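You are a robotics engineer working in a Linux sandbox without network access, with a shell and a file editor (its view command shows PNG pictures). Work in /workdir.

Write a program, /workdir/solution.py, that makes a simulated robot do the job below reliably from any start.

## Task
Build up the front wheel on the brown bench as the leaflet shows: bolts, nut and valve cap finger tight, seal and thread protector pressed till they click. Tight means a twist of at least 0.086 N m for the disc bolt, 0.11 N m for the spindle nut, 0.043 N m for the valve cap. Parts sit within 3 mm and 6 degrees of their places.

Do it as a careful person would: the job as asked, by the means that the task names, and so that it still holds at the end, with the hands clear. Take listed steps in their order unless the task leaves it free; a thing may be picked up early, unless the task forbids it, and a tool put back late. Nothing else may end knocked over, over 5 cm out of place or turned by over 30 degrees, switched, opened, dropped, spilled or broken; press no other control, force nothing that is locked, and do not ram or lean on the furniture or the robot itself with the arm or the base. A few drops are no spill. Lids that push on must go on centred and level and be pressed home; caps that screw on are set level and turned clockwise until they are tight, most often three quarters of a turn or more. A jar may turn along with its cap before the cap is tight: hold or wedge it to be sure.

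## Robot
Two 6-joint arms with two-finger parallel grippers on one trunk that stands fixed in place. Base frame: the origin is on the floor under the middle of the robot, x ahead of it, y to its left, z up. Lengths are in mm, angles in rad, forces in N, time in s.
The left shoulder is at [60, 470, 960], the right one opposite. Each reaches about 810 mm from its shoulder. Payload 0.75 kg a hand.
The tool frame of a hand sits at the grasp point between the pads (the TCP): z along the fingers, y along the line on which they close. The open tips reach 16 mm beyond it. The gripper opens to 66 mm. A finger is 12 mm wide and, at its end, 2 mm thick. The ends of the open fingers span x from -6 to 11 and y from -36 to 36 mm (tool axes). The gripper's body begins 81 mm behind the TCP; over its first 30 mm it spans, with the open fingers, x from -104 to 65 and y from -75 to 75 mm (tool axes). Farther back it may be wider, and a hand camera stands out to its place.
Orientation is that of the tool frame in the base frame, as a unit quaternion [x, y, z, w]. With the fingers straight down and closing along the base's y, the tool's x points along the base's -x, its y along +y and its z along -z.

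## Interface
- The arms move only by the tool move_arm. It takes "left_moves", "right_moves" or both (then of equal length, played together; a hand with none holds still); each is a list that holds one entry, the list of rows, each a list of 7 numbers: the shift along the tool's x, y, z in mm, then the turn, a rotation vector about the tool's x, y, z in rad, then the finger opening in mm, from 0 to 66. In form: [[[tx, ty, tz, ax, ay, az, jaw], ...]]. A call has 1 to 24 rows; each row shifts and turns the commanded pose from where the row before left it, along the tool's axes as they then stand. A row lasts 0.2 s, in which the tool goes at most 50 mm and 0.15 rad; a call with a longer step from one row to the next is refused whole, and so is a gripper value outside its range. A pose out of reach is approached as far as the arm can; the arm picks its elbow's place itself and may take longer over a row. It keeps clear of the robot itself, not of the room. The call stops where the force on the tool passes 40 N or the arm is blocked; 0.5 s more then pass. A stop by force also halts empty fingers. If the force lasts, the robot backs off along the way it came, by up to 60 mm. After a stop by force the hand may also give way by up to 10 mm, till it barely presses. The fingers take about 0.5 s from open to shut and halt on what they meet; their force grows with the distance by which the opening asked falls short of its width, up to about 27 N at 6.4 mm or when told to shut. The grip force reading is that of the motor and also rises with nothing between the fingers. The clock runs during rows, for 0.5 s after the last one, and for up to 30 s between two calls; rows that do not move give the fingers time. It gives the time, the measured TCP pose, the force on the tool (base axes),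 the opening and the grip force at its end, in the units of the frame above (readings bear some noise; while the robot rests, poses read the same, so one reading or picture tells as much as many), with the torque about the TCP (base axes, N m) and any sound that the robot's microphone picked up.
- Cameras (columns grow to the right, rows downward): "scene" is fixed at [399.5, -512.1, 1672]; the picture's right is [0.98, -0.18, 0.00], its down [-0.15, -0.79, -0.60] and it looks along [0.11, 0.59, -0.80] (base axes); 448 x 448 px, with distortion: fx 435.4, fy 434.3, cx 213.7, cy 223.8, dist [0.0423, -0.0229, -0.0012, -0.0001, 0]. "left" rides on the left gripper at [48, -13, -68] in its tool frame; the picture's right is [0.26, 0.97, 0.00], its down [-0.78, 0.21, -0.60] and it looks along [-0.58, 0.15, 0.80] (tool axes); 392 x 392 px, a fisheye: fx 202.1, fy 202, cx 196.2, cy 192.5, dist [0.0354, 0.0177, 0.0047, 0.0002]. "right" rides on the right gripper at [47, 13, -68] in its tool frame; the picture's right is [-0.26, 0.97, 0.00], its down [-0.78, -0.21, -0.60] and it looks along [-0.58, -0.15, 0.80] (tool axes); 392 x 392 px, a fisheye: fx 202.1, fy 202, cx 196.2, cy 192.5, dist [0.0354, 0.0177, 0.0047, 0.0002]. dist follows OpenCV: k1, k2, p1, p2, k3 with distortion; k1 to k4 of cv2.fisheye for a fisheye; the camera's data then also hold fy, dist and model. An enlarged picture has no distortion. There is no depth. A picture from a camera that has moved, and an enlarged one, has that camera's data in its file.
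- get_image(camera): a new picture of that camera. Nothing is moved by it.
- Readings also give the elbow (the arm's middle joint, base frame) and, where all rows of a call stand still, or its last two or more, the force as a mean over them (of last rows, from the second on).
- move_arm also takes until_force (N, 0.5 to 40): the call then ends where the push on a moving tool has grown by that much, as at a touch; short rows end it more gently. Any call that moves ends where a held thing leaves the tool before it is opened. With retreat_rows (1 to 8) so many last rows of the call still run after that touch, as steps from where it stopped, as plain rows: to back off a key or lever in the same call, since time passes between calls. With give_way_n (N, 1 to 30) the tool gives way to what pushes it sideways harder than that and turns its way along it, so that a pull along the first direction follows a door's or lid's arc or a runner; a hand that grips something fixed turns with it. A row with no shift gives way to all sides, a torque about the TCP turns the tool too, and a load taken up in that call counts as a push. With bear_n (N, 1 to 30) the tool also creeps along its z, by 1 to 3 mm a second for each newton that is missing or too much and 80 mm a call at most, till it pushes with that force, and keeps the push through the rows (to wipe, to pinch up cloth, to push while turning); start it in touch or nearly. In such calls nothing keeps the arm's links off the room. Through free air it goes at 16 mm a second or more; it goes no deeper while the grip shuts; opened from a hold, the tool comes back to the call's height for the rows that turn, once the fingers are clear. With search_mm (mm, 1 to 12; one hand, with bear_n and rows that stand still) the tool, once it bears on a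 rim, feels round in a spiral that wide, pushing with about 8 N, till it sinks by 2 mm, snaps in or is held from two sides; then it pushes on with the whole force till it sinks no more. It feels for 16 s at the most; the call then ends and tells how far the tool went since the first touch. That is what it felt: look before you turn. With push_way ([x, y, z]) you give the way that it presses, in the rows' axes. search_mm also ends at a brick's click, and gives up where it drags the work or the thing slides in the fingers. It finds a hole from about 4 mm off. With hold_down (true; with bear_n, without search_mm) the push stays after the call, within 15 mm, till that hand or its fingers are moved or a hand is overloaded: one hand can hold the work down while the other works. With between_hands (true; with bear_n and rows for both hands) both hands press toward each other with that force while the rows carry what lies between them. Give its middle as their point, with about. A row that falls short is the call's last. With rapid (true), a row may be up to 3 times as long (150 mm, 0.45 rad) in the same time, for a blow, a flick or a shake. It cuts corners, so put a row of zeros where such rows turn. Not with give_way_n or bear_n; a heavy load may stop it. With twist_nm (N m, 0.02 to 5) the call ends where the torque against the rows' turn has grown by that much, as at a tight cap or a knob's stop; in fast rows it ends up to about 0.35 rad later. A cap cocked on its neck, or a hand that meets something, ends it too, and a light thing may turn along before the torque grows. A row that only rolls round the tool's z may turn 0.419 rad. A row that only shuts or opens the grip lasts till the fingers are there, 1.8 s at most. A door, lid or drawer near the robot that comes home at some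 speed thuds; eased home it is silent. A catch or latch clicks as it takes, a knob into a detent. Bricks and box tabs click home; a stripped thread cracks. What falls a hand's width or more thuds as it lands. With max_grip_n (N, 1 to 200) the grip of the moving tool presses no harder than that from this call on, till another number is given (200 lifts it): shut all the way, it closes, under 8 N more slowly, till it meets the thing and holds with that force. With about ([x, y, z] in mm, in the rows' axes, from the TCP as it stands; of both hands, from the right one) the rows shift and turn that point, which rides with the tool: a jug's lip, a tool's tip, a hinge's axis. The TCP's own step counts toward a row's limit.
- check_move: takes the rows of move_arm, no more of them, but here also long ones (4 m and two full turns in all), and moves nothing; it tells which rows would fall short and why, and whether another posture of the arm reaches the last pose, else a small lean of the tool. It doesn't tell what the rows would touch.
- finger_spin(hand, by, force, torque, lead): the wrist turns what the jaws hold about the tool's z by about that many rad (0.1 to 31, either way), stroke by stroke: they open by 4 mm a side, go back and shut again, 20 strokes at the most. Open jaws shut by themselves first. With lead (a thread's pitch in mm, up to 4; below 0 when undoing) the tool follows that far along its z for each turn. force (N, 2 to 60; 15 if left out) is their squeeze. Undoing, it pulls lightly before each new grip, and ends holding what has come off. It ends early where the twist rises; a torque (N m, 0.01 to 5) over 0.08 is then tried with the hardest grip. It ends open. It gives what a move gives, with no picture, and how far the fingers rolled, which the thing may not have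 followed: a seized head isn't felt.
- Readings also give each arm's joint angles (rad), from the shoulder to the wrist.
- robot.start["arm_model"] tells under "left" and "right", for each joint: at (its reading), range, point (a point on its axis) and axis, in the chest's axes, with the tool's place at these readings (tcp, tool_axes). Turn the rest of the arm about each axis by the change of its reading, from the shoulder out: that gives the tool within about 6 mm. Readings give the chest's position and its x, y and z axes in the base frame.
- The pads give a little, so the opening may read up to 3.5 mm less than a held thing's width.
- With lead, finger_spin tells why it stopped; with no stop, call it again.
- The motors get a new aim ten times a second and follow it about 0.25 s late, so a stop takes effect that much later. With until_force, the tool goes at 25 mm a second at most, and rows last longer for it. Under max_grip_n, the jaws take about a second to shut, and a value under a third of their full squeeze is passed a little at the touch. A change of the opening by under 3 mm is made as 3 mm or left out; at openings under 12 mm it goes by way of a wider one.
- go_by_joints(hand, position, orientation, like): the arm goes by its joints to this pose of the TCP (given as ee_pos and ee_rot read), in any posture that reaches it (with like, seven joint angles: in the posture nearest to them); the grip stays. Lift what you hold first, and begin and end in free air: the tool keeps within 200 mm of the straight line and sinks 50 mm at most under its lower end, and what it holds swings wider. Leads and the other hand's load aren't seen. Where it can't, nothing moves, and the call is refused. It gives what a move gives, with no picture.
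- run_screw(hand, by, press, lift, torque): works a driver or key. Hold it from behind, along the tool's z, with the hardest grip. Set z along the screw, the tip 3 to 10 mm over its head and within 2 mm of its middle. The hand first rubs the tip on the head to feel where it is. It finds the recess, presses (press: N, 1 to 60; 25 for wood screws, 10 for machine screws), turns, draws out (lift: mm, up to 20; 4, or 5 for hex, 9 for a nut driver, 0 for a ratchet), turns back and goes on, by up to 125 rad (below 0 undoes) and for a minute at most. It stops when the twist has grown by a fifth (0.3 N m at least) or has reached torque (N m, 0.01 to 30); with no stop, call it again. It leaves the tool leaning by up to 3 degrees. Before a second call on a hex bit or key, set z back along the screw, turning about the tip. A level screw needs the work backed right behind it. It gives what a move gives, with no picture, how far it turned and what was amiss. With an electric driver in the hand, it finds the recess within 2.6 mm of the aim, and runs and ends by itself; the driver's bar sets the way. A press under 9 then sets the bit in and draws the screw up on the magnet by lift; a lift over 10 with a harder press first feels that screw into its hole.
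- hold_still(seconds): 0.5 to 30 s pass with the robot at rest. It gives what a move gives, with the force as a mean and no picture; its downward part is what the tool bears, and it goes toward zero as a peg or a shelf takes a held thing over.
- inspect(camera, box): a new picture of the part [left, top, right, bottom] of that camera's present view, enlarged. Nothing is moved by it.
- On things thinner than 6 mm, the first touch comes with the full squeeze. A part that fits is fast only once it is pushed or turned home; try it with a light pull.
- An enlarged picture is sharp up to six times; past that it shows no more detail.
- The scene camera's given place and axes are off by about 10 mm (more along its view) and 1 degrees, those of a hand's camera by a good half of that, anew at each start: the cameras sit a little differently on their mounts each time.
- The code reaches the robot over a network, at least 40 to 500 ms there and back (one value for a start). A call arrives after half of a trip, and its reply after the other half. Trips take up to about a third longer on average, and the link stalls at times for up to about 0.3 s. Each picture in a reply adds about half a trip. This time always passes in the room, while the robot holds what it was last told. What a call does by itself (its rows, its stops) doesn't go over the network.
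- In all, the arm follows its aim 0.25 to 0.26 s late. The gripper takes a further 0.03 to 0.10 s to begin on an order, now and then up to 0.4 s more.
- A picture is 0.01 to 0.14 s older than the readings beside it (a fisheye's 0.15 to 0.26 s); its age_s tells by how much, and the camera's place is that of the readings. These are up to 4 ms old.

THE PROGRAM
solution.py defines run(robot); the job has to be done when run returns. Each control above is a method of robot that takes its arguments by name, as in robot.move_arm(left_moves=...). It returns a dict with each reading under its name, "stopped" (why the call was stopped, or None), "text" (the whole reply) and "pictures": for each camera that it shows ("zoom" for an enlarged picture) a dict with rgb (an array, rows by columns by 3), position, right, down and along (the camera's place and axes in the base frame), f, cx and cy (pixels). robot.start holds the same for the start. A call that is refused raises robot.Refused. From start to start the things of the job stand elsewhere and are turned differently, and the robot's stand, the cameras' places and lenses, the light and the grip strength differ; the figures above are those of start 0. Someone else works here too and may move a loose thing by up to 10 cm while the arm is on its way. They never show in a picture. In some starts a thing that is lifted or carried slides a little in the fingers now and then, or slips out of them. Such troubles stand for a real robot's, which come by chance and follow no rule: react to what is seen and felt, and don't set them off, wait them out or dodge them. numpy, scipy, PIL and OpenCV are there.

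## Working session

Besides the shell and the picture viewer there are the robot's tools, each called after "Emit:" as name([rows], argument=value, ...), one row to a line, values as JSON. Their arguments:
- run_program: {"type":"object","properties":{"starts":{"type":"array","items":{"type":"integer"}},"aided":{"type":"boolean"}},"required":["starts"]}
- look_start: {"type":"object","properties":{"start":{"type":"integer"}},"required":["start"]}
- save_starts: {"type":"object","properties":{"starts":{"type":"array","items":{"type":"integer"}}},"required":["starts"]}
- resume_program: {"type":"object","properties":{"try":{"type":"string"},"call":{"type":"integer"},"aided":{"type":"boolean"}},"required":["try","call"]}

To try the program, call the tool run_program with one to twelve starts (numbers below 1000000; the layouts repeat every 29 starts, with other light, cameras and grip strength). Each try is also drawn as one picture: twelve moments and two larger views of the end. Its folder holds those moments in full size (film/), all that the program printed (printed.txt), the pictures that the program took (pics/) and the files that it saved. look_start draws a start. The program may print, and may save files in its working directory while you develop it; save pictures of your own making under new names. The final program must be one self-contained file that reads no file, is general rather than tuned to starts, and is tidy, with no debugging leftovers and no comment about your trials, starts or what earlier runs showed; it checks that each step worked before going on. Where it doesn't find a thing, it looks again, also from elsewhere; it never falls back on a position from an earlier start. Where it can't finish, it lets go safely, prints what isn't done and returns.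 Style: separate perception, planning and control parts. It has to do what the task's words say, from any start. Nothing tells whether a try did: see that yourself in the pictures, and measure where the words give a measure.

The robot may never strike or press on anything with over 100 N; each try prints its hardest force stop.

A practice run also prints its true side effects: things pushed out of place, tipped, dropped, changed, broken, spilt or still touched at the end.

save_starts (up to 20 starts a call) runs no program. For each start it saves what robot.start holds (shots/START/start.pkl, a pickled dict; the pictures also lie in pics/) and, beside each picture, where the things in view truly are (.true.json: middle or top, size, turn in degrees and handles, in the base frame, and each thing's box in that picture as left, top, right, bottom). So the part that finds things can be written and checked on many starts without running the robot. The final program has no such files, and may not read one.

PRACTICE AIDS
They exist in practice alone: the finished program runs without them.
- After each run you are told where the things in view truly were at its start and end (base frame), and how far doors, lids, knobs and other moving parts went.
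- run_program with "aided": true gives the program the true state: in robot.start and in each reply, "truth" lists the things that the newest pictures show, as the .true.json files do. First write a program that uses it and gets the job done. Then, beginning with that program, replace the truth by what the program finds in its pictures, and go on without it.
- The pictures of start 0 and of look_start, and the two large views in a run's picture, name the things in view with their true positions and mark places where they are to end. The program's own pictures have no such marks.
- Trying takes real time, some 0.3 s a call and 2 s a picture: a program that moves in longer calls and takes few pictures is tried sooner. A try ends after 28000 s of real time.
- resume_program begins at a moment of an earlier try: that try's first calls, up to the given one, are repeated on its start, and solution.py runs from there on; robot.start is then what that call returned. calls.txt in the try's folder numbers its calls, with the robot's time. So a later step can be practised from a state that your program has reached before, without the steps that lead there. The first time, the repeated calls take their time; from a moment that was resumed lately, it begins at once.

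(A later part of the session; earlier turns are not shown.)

```bash
cd /workdir; cat src/h_handling.py src/i_shop.py
```

```text
# =====================================================================================
# Control: taking, carrying and setting down the small parts
# =====================================================================================

class Hand:
    """An arm with its camera and what it holds."""

    def __init__(self, arm, eye):
        self.arm, self.eye, self.planner, self.room = arm, eye, arm.planner, arm.planner.room
        self.part, self.hold = None, None

    @property
    def foot(self):
        """The middle of the held part's underside, in the tool's frame."""
        return self.hold[:3, 3]

    @property
    def lean(self):
        """The lean at which the held part is upright."""
        return lean_of(inverse(self.hold))

    def park(self, lean=10 * DEG):
        """Stands out of the other arm's way."""
        tool = hand_pose(self.planner.linkage.shoulder + [260 + 200 * np.sin(lean), 0, 40], 0, lean)
        if not np.allclose(tool, self.arm.goal):
            self.arm.travel(tool)

    def find_fingers(self):
        pictures = []
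        for lean in np.array([10, 30, 50, 20, 40, 0]) * DEG:
            self.park(lean)
            pictures.append(self.eye.look_at_fingers())
            if len(pictures) > 2 and self.eye.check_fingers(pictures, 1 - 0.06 * len(pictures)):
                return
        raise Trouble(f"the {self.arm.side} camera can't make out the fingers")

    def grasp_for(self, part, leans=None):
        """The best plain grip with one of these leans; without them, the best of any sort."""
        kind, ignore = part.kind, (part, part.stand)
        if part.lying and leans is None:
            return self.planner.moving_grasp(part)
        if part.lying:
            return self.planner.lying_grasp(part, leans)
        grasp = self.planner.grasp(kind, part.place, LEANS if leans is None else leans,
                                   heading(part.pose[:3, 0]), ignore)
        if grasp.tool is None and leans is None:
            return self.planner.cramped_grasp(kind, part.place, ignore)
        return grasp

    def hover(self, part, leans):
        """Stands some way over the grip on a part; gives the poses that lead from there to here."""
        grasp = self.grasp_for(part, leans)
        if grasp.tool is None:
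            raise Trouble(f"no free way to the {part.kind.name}")
        way = self.planner.way_out(grasp, 16, (part, part.stand))
        self.arm.jaw = grasp.opening
        self.arm.travel(way[-1])
        return way

    def see(self, part, reach):
        if not self.eye.check_part(part, reach):
            raise Lost(part, "where it was")
        self.room.note(part)

    def glance(self, place):
        """Notes any parts that have come to stand round this place."""
        middle = np.array([place[0], place[1], BENCH])
        found = self.eye.find_parts(self.eye.look(middle + 10 * UP, 80), middle,
                                    self.room.small_posts())
        for part in likeliest_parts([item for item in found if item[0] > 1.2], []):
            say("glance", part.kind.name, part.place)
            self.room.note(part)

    def glance_ahead(self, place):
        """Looks, past the held part, at the place where it is to stand."""
        yaw, lean = self.planner.bearing_of(place), 20 * DEG if self.part.lying else self.lean
        tools = [hand_pose(place + height * UP - back * level(yaw + turn), yaw + turn, lean)
                 for height, back, turn in product((130, 160), (60, 30, 0), (0, 0.5, -0.5))]
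        self.arm.travel(max(tools, key=lambda tool: (
            self.planner.reaches(tool), min(self.planner.clearance(tool, 40, load=self.arm.load), 25))))
        self.glance(place)

    def take(self, part, leans=None):
        """Takes a part. One that lies counts as upright from then on if leans are given."""
        arm, kind = self.arm, part.kind
        clear, part.landmark = 6 if part.lying else int((kind.height - kind.toe + 9) / 5), None
        self.hover(part, leans)
        self.see(part, 22)
        self.glance(part.middle)
        way, planned = self.hover(part, leans), part.middle
        arm.follow(way[clear::2][::-1])
        self.see(part, 5)
        way = [shifted(tool, part.middle - planned) for tool in way]
        arm.settle(way[clear], PAD, side=1.5, height=2)
        arm.follow(way[clear - 1::-1])
        arm.settle(way[0], PAD, side=0.9, height=0.9)
        if part.lying and leans is None:
            self.part, self.hold = part, inverse(arm.tool) @ part.pose
        else:
            self.part, self.hold, part.pose = part, hold_of(arm.tool, part), pose(at=part.place)
        arm.grip(kind.squeeze)
        say("took", kind.name, arm.width)
        arm.load = apply(self.hold, post_points((0, 0), kind.width / 2, 0, kind.height, 2))
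        self.room.posts.pop(part, None)
        arm.follow(way[1:6] + way[6::2])
        self.check_grip()

    def holds(self):
        """A hard part shows in the opening; a soft one may have to be seen."""
        kind, width = self.part.kind, self.arm.width
        if not kind.squeeze:
            return kind.width - 5 < width < (kind.height if kind is BOLT else kind.width) + 3
        if abs(width - kind.squeeze) > 0.8:
            return width > kind.squeeze
        seen = self.eye.check_held(kind, self.hold)
        return seen is not None and length(seen[:3, 3] - self.foot) < 3

    def check_grip(self):
        if not self.holds():
            raise Lost(self.part, "in the fingers")

    def see_hold(self):
        self.check_grip()
        seen = self.eye.check_held(self.part.kind, self.hold)
        say("hold", self.part.kind.name, self.arm.width, None if seen is None else twist_between(self.hold, seen) / [1, 1, 1, DEG, DEG, DEG])
        if seen is not None:
            self.hold = seen

    def tool_for(self, place, yaw):
        """The tool's pose, with this heading, in which the held part stands upright at the place."""
        return pose(rot_z(yaw - yaw_of(inverse(self.hold))), place) @ inverse(self.hold)

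    def put(self, place, turn, stand=None):
        """Stands the held part on the bench or in a stand."""
        arm, part = self.arm, self.part
        tool = self.planner.grasp(part.kind, place, [self.lean], turn, [stand]).tool
        if tool is None:
            raise Trouble(f"no way to set the {part.kind.name} down")
        yaw, depth = yaw_of(tool), stand.top[2] - place[2] if stand else 0
        arm.travel(self.tool_for(place + (depth + 20) * UP, yaw))
        self.see_hold()
        arm.settle(self.tool_for(place + (depth + 5) * UP, yaw), self.foot, side=1.0)
        tool = kept_above(self.tool_for(place, yaw), place[2] + min(part.kind.toe - 1, depth + 2))
        arm.move(shifted(tool, -UP), step=3)
        if arm.at(self.foot)[2] > apply(tool, self.foot)[2] + 1.2:
            arm.shift(-4 * UP, step=2)
        say("put", part.kind.name, arm.at(self.foot) - place)
        if arm.at(self.foot)[2] > apply(tool, self.foot)[2] + 3:
            raise Trouble(f"something is in the way of the {part.kind.name}")
        self.leave(pose((tool @ self.hold)[:3, :3], place), stand)

    def lay(self, place, turn):
        """Lays the held part on the bench, as it lay before it was taken but for the turn."""
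        lies = lying_pose(self.part.kind, place, turn)
        tool = lies @ inverse(self.hold)
        self.arm.travel(shifted(tool, 25 * UP))
        self.check_grip()
        self.arm.settle(shifted(tool, 6 * UP), side=2)
        self.arm.move(tool, step=2)
        self.leave(lies, None)

    def leave(self, where, stand):
        part = self.part
        part.pose, part.landmark, part.stand = where, None, stand
        self.room.note(part)
        self.let_go(max(top for *_, top in self.room.posts[part]))

    def let_go(self, top):
        """Opens the fingers and lifts them over this height."""
        self.arm.grip(max(self.part.kind.width, self.arm.width) + 9)
        self.part, self.arm.load = None, ()
        self.arm.rise(top + 10)

    def withdraw(self):
        """Lifts the hand away from whatever it was at."""
        arm = self.arm
        arm.weight = 0.0
        arm.relax()
        if self.part is None:
            arm.load = ()
            arm.grip(arm.width + 9)
        arm.rise(SPINDLE_TOP + 20 + (self.part.kind.toe if self.part else 0))
        if self.part is None:
            arm.grip(arm.OPEN)


# =====================================================================================
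# Control: getting to know the workplace, and fetching parts in it
# =====================================================================================

STANDS = {BOLT: (COLLAR, 7.5), WASHER: (NUT, 10)}     # what can bear a part, and how high


class Workshop:
    """The two hands, the wheel and the parts."""

    def __init__(self, robot):
        self.room = Room()
        linkages = {side: Linkage(shoulder) for side, shoulder in SHOULDERS.items()}
        self.calibration = Calibration(linkages)
        arms = [Arm(robot, side, self.calibration, Planner(linkage, self.room))
                for side, linkage in linkages.items()]
        self.left, self.right = self.hands = [Hand(arm, Eye(robot, arm)) for arm in arms]
        self.parts, self.lost, self.disc = [], set(), None
        self.mounted = {}       # the parts that are on the wheel, with the stroke that suits each
        self.landmark, self.hub_shape = None, HUB_SHAPE

    def get_bearings(self):
        for hand in (self.right, self.left):
            hand.find_fingers()
        self.find_wheel()
        for hand, count in ((self.left, 11), (self.right, 7)):
            self.calibrate(hand, count)
            hand.park()

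    def find_wheel(self):
        hand = self.left
        for x, y, distance in ((620, 230, 330), (600, 230, 260), (560, 60, 300), (620, 400, 300)):
            middle = np.array([x, y, FLANGE])
            hand.arm.travel(hand.planner.views(middle, distance)[0][1])
            fit = hand.eye.find_hub(middle, 150)
            if fit is not None:
                self.mark_wheel(fit.pose)
                return
        raise Trouble("the wheel's hub isn't to be seen")

    def note_wheel(self):
        wheel = self.calibration.landmarks[self.landmark]
        for part, _ in self.mounted.values():
            part.pose = pose(at=apply(wheel @ inverse(self.room.wheel), part.place))
        self.room.note_wheel(wheel)

    def mark_wheel(self, seen):
        """Makes the hub, seen in a new place, a new landmark."""
        guess = upright(seen, [*seen[:2, 3], FLANGE])
        self.landmark = self.calibration.new_landmark(guess, [30, 30, 0.3, 1e-3, 1e-3, 0.1])
        self.note_wheel()

    def watch_wheel(self):
        """Looks whether the wheel has shifted on the bench, and if so measures it anew."""
        hand, hub = self.use(self.left), self.room.hub
        hand.arm.jaw = hand.arm.OPEN
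        for reach, (_, tool) in zip((8, 25, 60, 110), hand.planner.views(hub, 190)):
            hand.arm.travel(tool)
            fit = hand.eye.check_hub(self.hub_shape, [self.room.wheel], reach)
            if fit is not None:
                shift = hand.eye.picture.on_level(fit.pose[:3, 3], hub[2]) - hub
                turn = twist_between(self.room.wheel, fit.pose)[5]
                say("wheel", shift, turn / DEG, fit.support)
                if length(shift) + 50 * abs(turn) > 0.9:
                    self.mark_wheel(fit.pose)
                    self.calibrate(hand, 4)
                return
        raise Trouble("the wheel's hub isn't to be seen")

    def calibrate(self, hand, count):
        """Looks at the hub from many postures, which brings out the errors of the readings."""
        seen, side, views = 0, hand.arm.side, hand.planner.varied_views(self.room.hub, 2 * count)
        for tool in islice(views, 3 * count):
            hand.arm.travel(tool)
            reach = 14 if seen > 3 else 40 if seen else 60
            fit = hand.eye.check_hub(self.hub_shape, [self.room.wheel], reach)
            if fit is None:
                views.append(tool)
                continue
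            self.calibration.add(side, hand.eye.picture, self.landmark, fit, 0.004)
            self.note_wheel()
            seen += 1
            if seen == count:
                break
        if seen < 4:
            raise Trouble(f"the {side} camera can't make out the hub")

    def scan(self, cells, choice):
        """Gives a picture of each patch of the bench, by the hand that has the better view."""
        plan = [(cell, *max(((hand, hand.planner.views(cell)) for hand in self.hands),
                            key=lambda option: [merit for merit, _ in option[1]])) for cell in cells]
        for cell, hand, views in sorted(plan, key=lambda item: item[1].arm.side):
            if views:
                self.use(hand).arm.travel(views[choice % len(views)][1])
                yield hand.eye, hand.eye.look(cell + 10 * UP, 90), cell

    def use(self, hand):
        """Gives the hand, with the other one out of its way."""
        (self.right if hand is self.left else self.left).park()
        return hand

    def survey(self):
        """Finds all the parts, looking from other sides as long as one is missing."""
        found = []
        for choice in (0, 2, 5):
            for eye, picture, cell in self.scan(bench_cells(self.room.hub), choice):
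                found += eye.find_parts(picture, cell)
                if self.disc is None:
                    self.disc = eye.find_disc(picture, cell)
            self.parts = likeliest_parts(found, [] if self.disc is None else [self.disc])
            if self.disc is not None and len(self.parts) == sum(s.count for s in KIT.values()):
                break
        if self.disc is None:
            raise Missing("the brake disc isn't to be seen")
        self.note_parts()

    def note_parts(self):
        self.room.note_disc(self.disc)
        for part in self.parts:
            self.room.note(part)
            if KIT[part.kind].rest and not part.lying:
                part.stand = part.kind
                self.room.posts[part.kind] = [(*part.place[:2], 22, BENCH + 20)]
        if BOLT in self.room.posts:
            self.room.posts[BOLT] = rack_posts([p.place for p in self.parts if p.stand is BOLT])

    def seek(self, part):
        """Looks for a part near its last place and then all over the bench; tells if it's found."""
        self.room.posts.pop(part, None)
        if part.stand is not None and any(eye.check_part(part, 4, support=0.7)
                                          for eye, _, _ in self.scan([part.place], 0)):
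            self.room.note(part)
            return True
        others = [post for other in self.parts for post in self.room.posts.get(other, ())]
        cells = sorted(bench_cells(self.room.hub), key=lambda cell: length(cell - part.place))
        for some, choice in ((cells[:9], 0), (cells[9:], 0), (cells, 2), (cells, 5)):
            found = [item for eye, picture, cell in self.scan(some, choice)
                     for item in eye.find_parts(picture, cell, others, DROPPED_KIT)]
            for seen in likeliest_parts(found, []):
                if seen.kind is part.kind:
                    part.pose, part.landmark = seen.pose, None
                    part.stand = BOLT if seen.kind is BOLT and not seen.lying else None
                    self.room.forget(part.middle)
                    self.room.note(part)
                    say("found again", part.kind.name, part.middle, part.lying)
                    return True
        return False

    def seek_disc(self, near):
        """Looks for the disc, first round this place; gives its pose."""
        hand = self.use(self.left)
        cells = sorted(disc_cells(self.room.hub), key=lambda cell: length((cell - near)[:2]))
        for choice, cell in product((0, 3, 7), cells):
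            for _, tool in hand.planner.views(cell, 280)[choice:choice + 1]:
                hand.arm.travel(tool)
                disc = hand.eye.find_fallen_disc(cell)
                if disc is not None:
                    self.room.note_disc(disc)
                    return disc
        raise Missing("the brake disc isn't to be seen")

    def clear_hands(self):
        """Lifts the hands and sets down what they hold."""
        for hand in self.hands:
            if hand.part in self.parts and not hand.holds():
                self.lost.add(hand.part)
            if hand.part in self.lost or hand.part not in self.parts:
                hand.part = None
            hand.withdraw()
        for hand in self.hands:
            if hand.part is not None:
                self.set_down(self.use(hand))

    def recover(self, trouble):
        """Clears the hands after a step went wrong, and finds what has gone astray."""
        if isinstance(trouble, Lost):
            self.lost.add(trouble.part)
        self.clear_hands()
        if self.mounted:
            with suppress(Trouble):     # the disc may lie askew on the hub
                self.watch_wheel()
        for part in list(self.lost):
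            found = self.seek(part)
            if part in self.parts and not found:
                raise Missing(f"the {part.kind.name} isn't to be seen")
            if found and part not in self.parts:
                self.parts.append(part)
                self.mounted = {name: item for name, item in self.mounted.items()
                                if item[0] is not part}
            self.lost.remove(part)

    def part(self, kind):
        for part in sorted(self.parts, key=lambda part: part.lying):
            if part.kind is kind:
                return part
        self.parts.append(Part(kind, pose(at=self.room.hub)))
        raise Lost(self.parts[-1], "to be seen")

    def mount(self, name, part, stroke, place):
        """Notes that a part is on the wheel and no longer one of the loose ones."""
        part.pose, part.stand = pose(at=place), None
        self.parts.remove(part)
        self.mounted[name] = part, stroke

    def best_hand(self, part, leans=None):
        """The hand that can take a part best, and the merit of its grip."""
        return max(((hand, hand.grasp_for(part, leans).merit) for hand in self.hands),
                   key=lambda option: option[1])

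    def fetch(self, kind, leans):
        """Brings a part into the left hand, which is to hold it with one of these leans."""
        part = self.part(kind)
        for _ in range(3):
            if part.lying or self.left.grasp_for(part, leans).tool is None:
                (self.ferry_to_stand if kind in STANDS else self.ferry)(part, leans)
        self.use(self.left).take(part, leans)

    def ready_to_raise(self, part):
        """Lays a lying part, if need be, such that it can be stood up; gives the hand for that."""
        lying = LYING[part.kind]
        for _ in range(3):
            for _ in range(1 + lying.reversible):
                hand, merit = self.best_hand(part, lying.leans)
                if merit > 33:
                    return hand
                part.pose = turned(part.pose, rot_z(np.pi * lying.reversible), part.middle)
            hand, merit = self.best_hand(part)
            say("relay", part.kind.name, hand.arm.side, merit)
            if merit < -4:
                break
            self.use(hand).take(part)
            self.set_down(hand)
        raise Trouble(f"no way to stand the {part.kind.name} up")

    def ready_to_ferry(self, part, leans, later):
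        """The hand that is to take a standing part, and any leans that suit its new place too."""
        (hand, merit), taker = self.best_hand(part), (self.left.planner, leans)
        if merit < -2:
            raise Trouble(f"no free way to the {part.kind.name}")
        spot = handover_spot(self.room, [Handover(part.kind, [taker, (hand.planner, LEANS)]), *later])
        fitting = [lean for lean in LEANS if spot is not None and Handover(
            part.kind, [taker, (hand.planner, [lean])]).rate(spot)[0] > 36]
        return hand, fitting if hand.grasp_for(part, fitting).merit > 0 else None

    def ferry(self, part, leans, later=()):
        """Stands a part where the left hand can take it with one of these leans."""
        if part.lying:
            hand, fitting = self.ready_to_raise(part), LYING[part.kind].leans
        else:
            hand, fitting = self.ready_to_ferry(part, leans, later)
        self.use(hand).take(part, fitting)
        self.set_down(hand, leans, later)

    def set_down(self, hand, leans=LEANS, later=()):
        """Sets the held part on a free place; if it can be, on one that suits the left hand."""
        part, takers = hand.part, [(self.left.planner, leans), (hand.planner, LEANS[2:])]
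        best, spare = (Handover(part.kind, [(hand.planner, [hand.lean]), taker]) for taker in takers)
        plans = [[best, *later]] * 3 + [[spare]] * 2
        if part.lying:
            plans = [[Relay(part.kind, hand.hold, hand.planner, [h.planner for h in self.hands])]] * 3
        for plan in plans:
            spot = handover_spot(self.room, plan)
            if spot is not None:
                hand.glance_ahead(spot)
                if self.room.is_free(spot):
                    return (hand.lay if part.lying else hand.put)(spot, plan[0].rate(spot)[1])
        raise Trouble("there is no free place on the bench")

    def ferry_to_stand(self, part, leans):
        """Hands over a part that can't be taken off the bare bench, with another as its stand."""
        kind, height = STANDS[part.kind]
        stand, choice = self.part(kind), LYING[part.kind].leans if part.lying else LEANS
        hand = self.ready_to_raise(part) if part.lying else self.best_hand(part, choice)[0]

        def handover(choice):
            return Handover(part.kind, [(hand.planner, choice), (self.left.planner, leans)], height)

        def fitting(merit):
            return [lean for lean in choice
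                    if handover([lean]).rate(stand.place, [stand, part])[0] > merit]

        choice = [lean for lean in choice if hand.grasp_for(part, [lean]).merit > 0]
        if stand.lying or not (fitting(38) or part.stand is stand):
            self.ferry(stand, LEANS, [handover(choice)])
        if part.stand is not stand:
            self.use(hand).hover(stand, LEANS)
            hand.see(stand, 15)
        self.use(hand).take(part, fitting(38) or fitting(0))
        _, turn = handover([hand.lean]).rate(stand.place, [stand])
        hand.put(stand.place + height * UP, turn, stand)
```

```bash
cd /workdir; cat src/j_steps.py src/k_main.py
```

```text
# =====================================================================================
# Control: the steps of the leaflet
# =====================================================================================

class Fitter:
    """Sets parts on the wheel with the left hand and presses them home."""

    def __init__(self, shop):
        self.shop, self.room, self.hand = shop, shop.room, shop.left
        self.arm, self.eye, self.planner = shop.left.arm, shop.left.eye, shop.left.planner
        self.heights = {}       # of each threaded part, after each turn's worth of strokes

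    def on_spindle(self, z):
        return self.room.hub + (z - FLANGE) * UP

    def spindle_strokes(self, kind, angle):
        toes = FLANGE, SPINDLE_TOP + kind.toe + 15
        return self.planner.strokes(self.room.hub, toes, kind.width + 9, angle)

    def bring(self, kind, angle=0.0):
        """Fetches a part for the spindle; gives the turn that the hand can make there."""
        self.shop.watch_wheel()
        return self.fetch(kind, self.spindle_strokes(kind, angle))

    def fetch(self, kind, strokes):
        if not strokes:
            raise Trouble(f"the place of the {kind.name} is out of reach")
        self.shop.fetch(kind, [stroke.lean for stroke in strokes[:4]
                               if stroke.merit > strokes[0].merit - 0.1])
        say("fetched", kind.name, self.hand.lean / DEG)
        return min(strokes, key=lambda stroke: abs(stroke.lean - self.hand.lean))

    def feel_face(self, tool):
        """How much higher than in this pose the held part meets the face beside its hole."""
        arm, beside = self.arm, shifted(tool, -9 * level(yaw_of(tool)))
        arm.move(shifted(beside, 4 * UP))
        arm.approach(shifted(beside, -4 * UP))
        error = (arm.at(self.hand.foot) - apply(tool, self.hand.foot))[2]
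        arm.follow([shifted(beside, 3 * UP), shifted(beside, 7 * UP), shifted(tool, 7 * UP)])
        say("face", error)
        return np.clip(error, -3, 3)

    def enter(self, mouth, yaw, depth):
        """Feels round for the pin, or the hole, that has its mouth there, and starts the part."""
        arm, hand = self.arm, self.hand

        def sunk():
            return mouth[2] + error - arm.at(hand.foot)[2]

        for count in range(16):
            if count % 4 == 0:
                hand.see_hold()
                error = self.feel_face(hand.tool_for(mouth, yaw)) if hand.part.kind is BOLT else 0
                tool = hand.tool_for(mouth + error * UP, yaw)
                arm.settle(shifted(tool, 4 * UP), hand.foot, side=0.7, height=1.2)
            offset = -0.75 * np.sqrt(count) * level(yaw + 2.4 * (count - 1))
            arm.approach(shifted(tool, offset - 3 * UP))
            say("try", offset, arm.at(hand.foot) - mouth, sunk())
            if sunk() > 1.2:
                arm.shift((3 - depth) * UP, step=2)
                if sunk() < depth / 2:
                    arm.follow([shifted(arm.goal, by) for by in (*1.5 * level(SIXTHS), 0 * UP)])
                hand.see_hold()
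                say("in", arm.at(hand.foot) - mouth, sunk())
                if sunk() > depth / 2 and length((arm.at(hand.foot) - mouth)[:2]) < 5.5:
                    return
            arm.move(shifted(tool, offset + 5 * UP), step=4)
        raise Trouble(f"the {hand.part.kind.name} doesn't go in its place")

    def start(self, name, stroke, mouth, depth=8.0):
        """Sets the held part on the wheel. If it slips out there, it may drop into its place."""
        hand, part = self.hand, self.hand.part
        hover = max(14, SPINDLE_TOP - 6 - mouth[2] - part.kind.toe)
        self.arm.travel(hand.tool_for(mouth + hover * UP, stroke.entry))
        hand.check_grip()
        try:
            self.enter(mouth, stroke.entry, depth)
        except Lost:
            self.shop.mount(name, part, stroke, mouth)
            hand.let_go(SPINDLE_TOP + 10)
            self.see_height(part, mouth[2] - SEATS[part.kind])
            raise Trouble(f"the {part.kind.name} slipped from the fingers") from None
        self.shop.mount(name, part, stroke, mouth - depth * UP)

    def lower(self, z):
        """Slides the held part down till its underside is at this height."""
        part = self.hand.part
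        part.pose[2, 3] = z
        self.arm.move(self.hand.tool_for(part.place, yaw_of(self.arm.goal)), step=4)

    def twist(self, point, yaw, lean, force, offset=0.0):
        """Turns the hand to this heading while its point, kept on the spindle's axis, bears down."""
        arm, start = self.arm, yaw_of(self.arm.goal)
        place = self.on_spindle(arm.at(point)[2]) + offset
        tool = hand_pose(place, start, lean, point)
        return arm.follow([tool] * 3 + poses_round(tool, place, wrap(yaw - start)),
                          push=-force * UP, point=point)

    def tamp(self, stroke, opening, top, done):
        """Bears down with a fingertip on each side of the spindle, harder and harder."""
        arm, force, offset = self.arm, 12, np.zeros(3)
        arm.grip(opening)
        for _ in range(12):
            arm.settle(hand_pose(self.on_spindle(top + 6), stroke.middle, stroke.lean), side=1,
                       height=2)
            arm.shift(-7 * UP, step=3)
            for yaw in (stroke.first, stroke.last, stroke.middle):
                stopped = self.twist(TOE, yaw, stroke.lean, force, offset)
                miss = arm.at(TOE) - self.on_spindle(top)
                offset[:2] = np.clip(offset[:2] - 0.5 * miss[:2], -4, 4)
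                say("tamp", force, miss, top + miss[2], arm.force)
                if stopped or done(top + miss[2]) or length(miss[:2]) > 3.5:
                    break
            arm.relax()
            force, top = min(force + 3 * (miss[2] > -1.5), 28), top + miss[2]
            if done(top) and (self.clicked() or miss[2] > -0.7):
                break
        arm.rise(max(top, SPINDLE_TOP) + 10)

    def see_height(self, part, above):
        """Looks, from other sides if need be, for a part that is at most so far over its seat."""
        seat = SEATS[part.kind]
        self.arm.jaw = self.arm.OPEN
        for _, tool in self.planner.views(part.place * [1, 1, 0] + 885 * UP, 160)[:12:3]:
            self.arm.travel(tool)
            if self.eye.check_height(part, seat - 2, seat + above):
                return part.place[2] - seat
        raise Lost(part, "to be seen in its place")

    def check_seat(self, part, limit=2.5):
        if self.see_height(part, 6) > limit:
            raise Trouble(f"the {part.kind.name} stands proud of its seat")

    def slip_on(self, kind):
        """Carries a loose part down the spindle, as far as the fingers can follow it."""
        if kind not in self.shop.mounted:
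            self.start(kind, self.bring(kind), self.on_spindle(SPINDLE_TOP))
            self.lower(max(SEATS[kind] + 1, SPIGOT + 4 - kind.toe))
            self.hand.let_go(SPINDLE_TOP)
        with suppress(Lost if kind is TUBE else ()):    # deep in the hub it may be out of sight
            self.check_seat(self.shop.mounted[kind][0])

    def start_bearing(self):
        """Works the tight bearing down the spindle by twisting it to and fro."""
        arm, hand, stroke, force = self.arm, self.hand, self.bring(BEARING, 50 * DEG), 8
        self.start(BEARING, stroke, self.on_spindle(SPINDLE_TOP))
        self.lower(884)
        for count in range(24):
            before = arm.at(TOE)[2]
            self.twist(hand.foot, (stroke.first, stroke.last)[count % 2], stroke.lean, force)
            say("twist", force, arm.at(hand.foot) - self.on_spindle(0), arm.force, arm.width)
            force += 1.5 * (before - arm.at(TOE)[2] < 1.5)
            if arm.at(TOE)[2] < SPIGOT + 1 or force > 19 or not hand.holds():
                break
        arm.relax()
        hand.let_go(SPINDLE_TOP)

    def fit_bearing(self):
        if BEARING not in self.shop.mounted:
            self.start_bearing()
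        part, stroke = self.shop.mounted[BEARING]
        self.see_height(part, 40)
        self.tamp(stroke, 16, part.top[2], lambda top: top < BEARING_TOP + 1.2)
        self.check_seat(part)

    def fit_seal(self):
        arm, hand = self.arm, self.hand
        if SEAL not in self.shop.mounted:
            stroke = self.bring(SEAL, 20 * DEG)
            arm.sounds.clear()
            self.start(SEAL, stroke, self.on_spindle(SPINDLE_TOP))
            arm.settle(hand.tool_for(self.on_spindle(SPIGOT + 5), stroke.entry), hand.foot)
            self.lower(SPIGOT - 1)
            hand.let_go(SPINDLE_TOP)
        self.click_home(*self.shop.mounted[SEAL], opening=26)

    def fit_protector(self):
        arm, hand = self.arm, self.hand
        if PROTECTOR not in self.shop.mounted:
            stroke = self.bring(PROTECTOR, 20 * DEG)
            arm.sounds.clear()
            self.start(PROTECTOR, stroke, self.on_spindle(SPINDLE_TOP), 5)
            for force in takewhile(lambda _: not self.clicked() and hand.holds(), (6, 10, 14, 18)):
                self.twist(hand.foot, stroke.entry, stroke.lean, force)
                say("push", force, arm.at(hand.foot) - self.on_spindle(0), arm.force, arm.width)
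            arm.relax()
            hand.let_go(SPINDLE_TOP + 12)
        self.click_home(*self.shop.mounted[PROTECTOR], opening=3)

    def clicked(self):
        return any(word in sound for sound in self.arm.sounds for word in ("snap", "click"))

    def click_home(self, part, stroke, opening):
        if not self.clicked():
            with suppress(Lost):    # while it's loose it may lie askew
                self.see_height(part, 14)
            self.tamp(stroke, opening, part.top[2], lambda _: self.clicked())
        if not self.clicked():
            raise Trouble(f"the {part.kind.name} doesn't click home")
        self.check_seat(part, 5.5)

    def turn(self, part, stroke):
        """Makes one clockwise stroke and swings back; tells whether the fingers had the part."""
        arm, kind, thread = self.arm, part.kind, THREADS[part.kind]
        swing = stroke.tools(part.place, part.place[2] + thread.toe)
        if not arm.is_at(swing[0], PAD, 1.6, 1.2):
            arm.settle(swing[0], PAD, side=1.6, height=1.2)
        opening, spread = arm.jaw, stroke.spread(stroke.first)
        width = arm.grip(thread.pinch + spread) - spread
        if not max(kind.width - 4.5, thread.pinch + 1) < width < kind.width + 5.5:
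            say("missed", arm.width, arm.at(PAD) - apply(swing[0], PAD))
            arm.grip(opening)
            return False
        say("grip", arm.width, arm.at(PAD) - apply(swing[0], PAD))
        arm.jaw = thread.pinch
        arm.follow(swing[1:], **({} if stroke.brace is None else {"twist_nm": 2}))
        say("  end", arm.width, arm.at(PAD) - apply(swing[-1], PAD), yaw_of(arm.tool) / DEG, arm.force)
        if min(length(arm.at(PAD) - apply(tool, PAD)) for tool in swing) > 12:
            raise Trouble(f"the {kind.name} has levered the hand aside")
        back = [tool for tool in swing[::-1] if wrap(yaw_of(tool) - yaw_of(arm.goal)) > 0.02]
        arm.follow(back or swing[:1], opening=opening)
        return True

    def gauge(self, part, stroke):
        """The height of a threaded part, seen the same way every time, or None."""
        seen, z, thread = Part(part.kind, part.pose), part.place[2], THREADS[part.kind]
        toe = thread.catch + thread.toe + 2 + 60 * max(0, stroke.lean - 20 * DEG)
        self.arm.move(stroke.tools(part.place, toe)[0])
        return seen.place[2] if self.eye.check_height(seen, z - 4, z + 5) else None

    def screw(self, part, stroke):
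        """Turns a part down to its seat, and on till the fingers have long been slipping on it."""
        arm, kind, seat, thread = self.arm, part.kind, SEATS[part.kind], THREADS[part.kind]
        feed = thread.pitch * (stroke.first - stroke.last) / (2 * np.pi)
        heights, misses = self.heights.setdefault(part, []), 0
        say("stroke", stroke.lean / DEG, stroke.first / DEG, stroke.last / DEG, stroke.brace)
        arm.jaw = 1.15 * kind.width + 8 + stroke.spread(stroke.first)
        arm.travel(stroke.tools(part.place, SPINDLE_TOP + 5)[0])
        for _ in takewhile(lambda _: misses < 4, range(16)):
            height = self.gauge(part, stroke)
            if height is None:
                misses += 2
            else:
                heights.append(height)
                error = np.clip(heights[0] - thread.catch, -2, 2)
                part.pose[2, 3] = np.clip(height - error / 2, seat, thread.catch)
                if is_tight(heights, thread.pitch) and height - error < seat + 1.6:
                    return arm.rise(SPINDLE_TOP + 10)
            strokes = np.ceil(thread.pitch / feed - 0.1)
            while strokes and misses < 4:
                if self.turn(part, stroke):
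                    strokes, misses = strokes - 1, max(0, misses - 0.2)
                    part.pose[2, 3] = max(seat, part.place[2] - feed)
                else:
                    misses += 1
        if not heights:
            raise Lost(part, "to be seen in its place")
        raise Trouble(f"the {kind.name} doesn't come tight")

    def start_thread(self, name, stroke, mouth, depth):
        self.heights[self.hand.part] = []
        self.start(name, stroke, mouth, depth)
        self.lower(THREADS[self.hand.part.kind].catch - 1)
        self.hand.let_go(SPINDLE_TOP - 5)

    def fit_bolt(self, number):
        if number not in self.shop.mounted:
            self.shop.watch_wheel()
            mouth = apply(self.room.wheel, BOLT_HOLES[number] + DISC_THICKNESS * UP)
            stroke = self.fetch(BOLT, self.planner.bolt_strokes(mouth))
            self.hand.see_hold()    # over the hole the spindle may hide it
            self.start_thread(number, stroke, mouth, 10)
        self.screw(*self.shop.mounted[number])

    def fit_nut(self):
        """It is turned with leaning fingers, as upright ones would catch on its corners."""
        if NUT not in self.shop.mounted:
            self.start_thread(NUT, self.bring(NUT), self.on_spindle(SPINDLE_TOP), 6)
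        self.screw(self.shop.mounted[NUT][0], max(self.spindle_strokes(NUT, 120 * DEG),
                                                  key=lambda s: (s.lean > 32 * DEG, s.merit)))

    def find_valve(self):
        self.shop.watch_wheel()
        stem = Part(STEM, pose(at=apply(self.room.wheel, VALVE) - STEM.height * UP))
        for _, tool in self.planner.views(stem.top, 150)[:12:3]:
            self.arm.travel(tool)
            if self.eye.check_part(stem, 6):
                say("valve", stem.top - apply(self.room.wheel, VALVE))
                return stem.top
        raise Trouble("the valve isn't to be seen")

    def fit_cap(self):
        if CAP not in self.shop.mounted:
            mouth = self.find_valve()
            stroke = self.fetch(CAP, self.planner.strokes(mouth, (870, 900), 22, 150 * DEG))
            self.start_thread(CAP, stroke, mouth, 5)
        self.screw(*self.shop.mounted[CAP])


def is_tight(heights, pitch):
    """Whether a part, measured after each turn's worth of strokes, has stopped sinking."""
    near_end = np.flatnonzero(np.array(heights) < np.mean(heights[-2:]) + 0.5 * pitch)[0]
    rate = (heights[0] - heights[near_end]) / near_end if near_end else pitch / 2
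    return (len(heights) - 1 - near_end) * min(rate, pitch) > 1.7


class DiscStep:
    """Carries the brake disc to the hub and works it into its seat."""

    def __init__(self, shop):
        self.shop, self.room = shop, shop.room
        self.arm, self.eye, self.planner = shop.left.arm, shop.left.eye, shop.left.planner
        self.failed = []        # the places, from its middle, where a grip has failed
        self.place = None       # about where it is once it has been sought on its rest

    def fit(self):
        if self.place is None:
            self.shop.watch_wheel()
            self.bring(self.shop.disc)
        elif self.see_on_hub() is None:
            self.bring(self.shop.seek_disc(self.place))
        seat = inverse(self.room.wheel) @ self.seat()
        self.shop.hub_shape = disc_shape().moved(seat) + solid(13, 0, 50)

    def see_on_hub(self):
        self.arm.jaw = self.arm.OPEN
        for _, tool in self.planner.views(self.room.hub, 190)[:9:3]:
            self.arm.travel(tool)
            disc = self.eye.find_disc_on_hub(self.room.wheel)
            if disc is not None:
                return disc
        return None

    def check_grip(self):
        self.place = self.arm.at()
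        if self.arm.width < 18:
            raise Trouble("the brake disc isn't in the fingers")

    def bring(self, disc):
        self.place = disc[:3, 3]
        plan = plan_disc(self.planner, disc, rest_points(self.shop.disc), self.failed)
        if plan is None:
            raise Trouble("no way to carry the brake disc")
        grip, release = plan
        say("plan", plan_disc.note)
        try:
            disc = self.lift(self.take(disc, grip), grip)
        except Trouble:
            self.failed.append((disc @ grip - disc)[:3, 3])
            raise
        try:
            self.set_down(grip, release)
        except Trouble:
            self.set_down(grip, disc @ grip)
            raise

    def take(self, disc, grip):
        """Grips the disc by its inner ring; gives its pose as seen from close by."""
        arm = self.arm
        arm.jaw = 33
        arm.travel(nudged(disc @ grip, [0, 0, -45, 0, 0, 0]))
        disc = self.eye.check_disc([disc @ pose(rot_z(a * DEG)) for a in (0, -3, 3, -6, 6)], 15)
        if disc is None:
            raise Trouble("the brake disc isn't where it was")
        tool = disc @ grip
        arm.settle(nudged(tool, [0, 0, -24, 0, 0, 0]), DISC_PAD, side=1.5, height=2)
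        if not (arm.move(tool, step=8) or arm.approach(tool)) and arm.is_at(tool, DISC_PAD, 1, 1, 3):
            arm.settle(tool, DISC_PAD, side=1, height=1)
        say("take", arm.at(DISC_PAD) - apply(tool, DISC_PAD))
        if arm.is_at(tool, DISC_PAD, 1, 1, 6) and arm.grip(0) > 18:
            arm.load = apply(inverse(arm.tool) @ disc, post_points((0, 0), 110, -15, 0, 2))
            arm.weight = DISC_WEIGHT
            self.room.posts.pop("disc", None)
            return disc
        self.draw_back(arm.tool)
        raise Trouble("the fingers don't get hold of the brake disc")

    def lift(self, disc, grip):
        """Far out the disc is too heavy and is first drawn nearer; gives where it was lifted."""
        arm = self.arm
        for relief in (disc_burden(arm.linkage, disc, disc @ grip) - 0.25, 0.35, 0.35):
            if relief > 0:
                disc = drawn_nearer(arm.linkage, disc, relief)
                arm.move(shifted(disc @ grip, 6 * UP), step=3)
                say("drawn", 42 * relief, arm.at(DISC_PAD) - apply(arm.goal, DISC_PAD), arm.width)
            stopped = arm.move(shifted(disc @ grip, disc_lift(self.planner, disc, grip)), step=5)
            self.check_grip()
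            if not stopped:
                return disc
        self.let_go(disc @ grip)
        raise Trouble("something holds the brake disc down")

    def carry(self, grip, tool):
        """Under this load friction alone may pass for a force; after a stop it goes more slowly."""
        arm = self.arm
        arm.lag = 0.5 * arm.lag
        for step in (14, 9, 6, 4, 3):
            self.check_grip()
            if not arm.follow(disc_route(self.room.hub, grip, arm.goal, tool, step)):
                return self.check_grip()
        raise Trouble("something is in the way of the brake disc")

    def set_down(self, grip, tool):
        arm = self.arm
        self.carry(grip, shifted(tool, 55 * UP))
        say("over", arm.width, arm.at(DISC_PAD) - apply(arm.goal, DISC_PAD), self.eye.look(arm.at(), 100) and "")
        arm.settle(shifted(tool, 48 * UP), DISC_PAD, side=2.2, height=3)
        arm.settle(shifted(tool, 6 * UP), DISC_PAD, side=2, height=2)
        self.let_go(tool)

    def let_go(self, tool):
        arm = self.arm
        arm.move(tool, step=2)
        arm.weight /= 2
        arm.move(tool)
        say("down", arm.width, arm.at(DISC_PAD) - apply(tool, DISC_PAD))
        arm.load, arm.weight = (), 0.0
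        self.draw_back(tool)

    def draw_back(self, tool):
        self.arm.grip(31)
        self.arm.move(nudged(tool, [0, 0, -25, 0, 0, 0]), step=5)
        self.arm.rise(SPINDLE_TOP + 10)

    def seat(self):
        """Pulls the disc by a spoke onto the spigot and its holes over the hub's; gives its pose."""
        arm, grip = self.arm, spoke_grip(self.planner)
        for attempt in range(10):
            seat, disc = self.room.wheel @ pose(at=DISC_THICKNESS * UP), self.see_on_hub()
            if disc is None:
                raise Trouble("the brake disc isn't on the hub")
            miss = twist_between(seat, disc)
            say("disc", miss / [1, 1, 1, DEG, DEG, DEG])
            centred = length(miss[:3]) < 2.2 and tilt_of(disc) < 0.8 * DEG
            if centred and length(miss[:2]) + 40 * abs(miss[5]) < 0.8 + 0.1 * attempt:
                return disc
            arm.jaw = 24
            arm.travel(shifted(disc @ grip, 40 * UP))
            arm.settle(shifted(disc @ grip, 17 * UP), side=1.2, height=2)
            arm.settle(disc @ grip, side=1, height=2)
            if arm.grip(0) > 8:
                goal = seat @ inverse(disc) @ arm.tool
                goal = shifted(goal, (arm.tool - goal)[2, 3] * UP)
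                arm.load, arm.weight = [inverse(grip)[:3, 3]], DISC_WEIGHT / 2
                if centred:
                    arm.drag(goal, TOE, 4, near=0.3)
                else:
                    arm.drag(goal, arm.load[0], 14, near=0.3)
                arm.load, arm.weight = (), 0.0
                arm.relax()
            arm.grip(24)
            arm.rise(DISC_TOP + 12)
        raise Trouble("the brake disc doesn't sit in its seat")


# =====================================================================================
# The job
# =====================================================================================

def leaflet(shop):
    """The steps in their order, each with what it achieves."""
    fitter = Fitter(shop)
    return [("finding the wheel", shop.get_bearings),
            ("finding the parts", shop.survey),
            (TUBE.name, partial(fitter.slip_on, TUBE)),
            (BEARING.name, fitter.fit_bearing),
            (SEAL.name, fitter.fit_seal),
            ("brake disc", DiscStep(shop).fit),
            *((f"{BOLT.name} {n + 1}", partial(fitter.fit_bolt, n)) for n in range(4)),
            (COLLAR.name, partial(fitter.slip_on, COLLAR)),
            (WASHER.name, partial(fitter.slip_on, WASHER)),
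            (NUT.name, fitter.fit_nut),
            (CAP.name, fitter.fit_cap),
            (PROTECTOR.name, fitter.fit_protector)]


def carry_out(shop, step):
    """Tries a step a few times; gives the trouble that remains, or None."""
    trouble = None
    for _ in range(7):
        try:
            if trouble is not None:
                print(f"Trying again, as {trouble}")
                shop.recover(trouble)
            return step()
        except Exception as error:      # whatever it is, the hands mustn't be left in the work
            say("TROUBLE", error)
            trouble = error
        if isinstance(trouble, Missing):
            break
    return trouble


def run(robot):
    shop = Workshop(robot)
    steps = leaflet(shop)
    for index, (name, step) in enumerate(steps):
        trouble = carry_out(shop, step)
        if trouble is not None:
            print(f"Not done, as {trouble}: {', '.join(name for name, _ in steps[index:])}")
            break
        print(f"Done: {name}")
    try:
        shop.clear_hands()
        for hand in shop.hands:
            hand.park()
    except (Trouble, robot.Refused) as trouble:
        print(f"The hands aren't clear, as {trouble}")
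```

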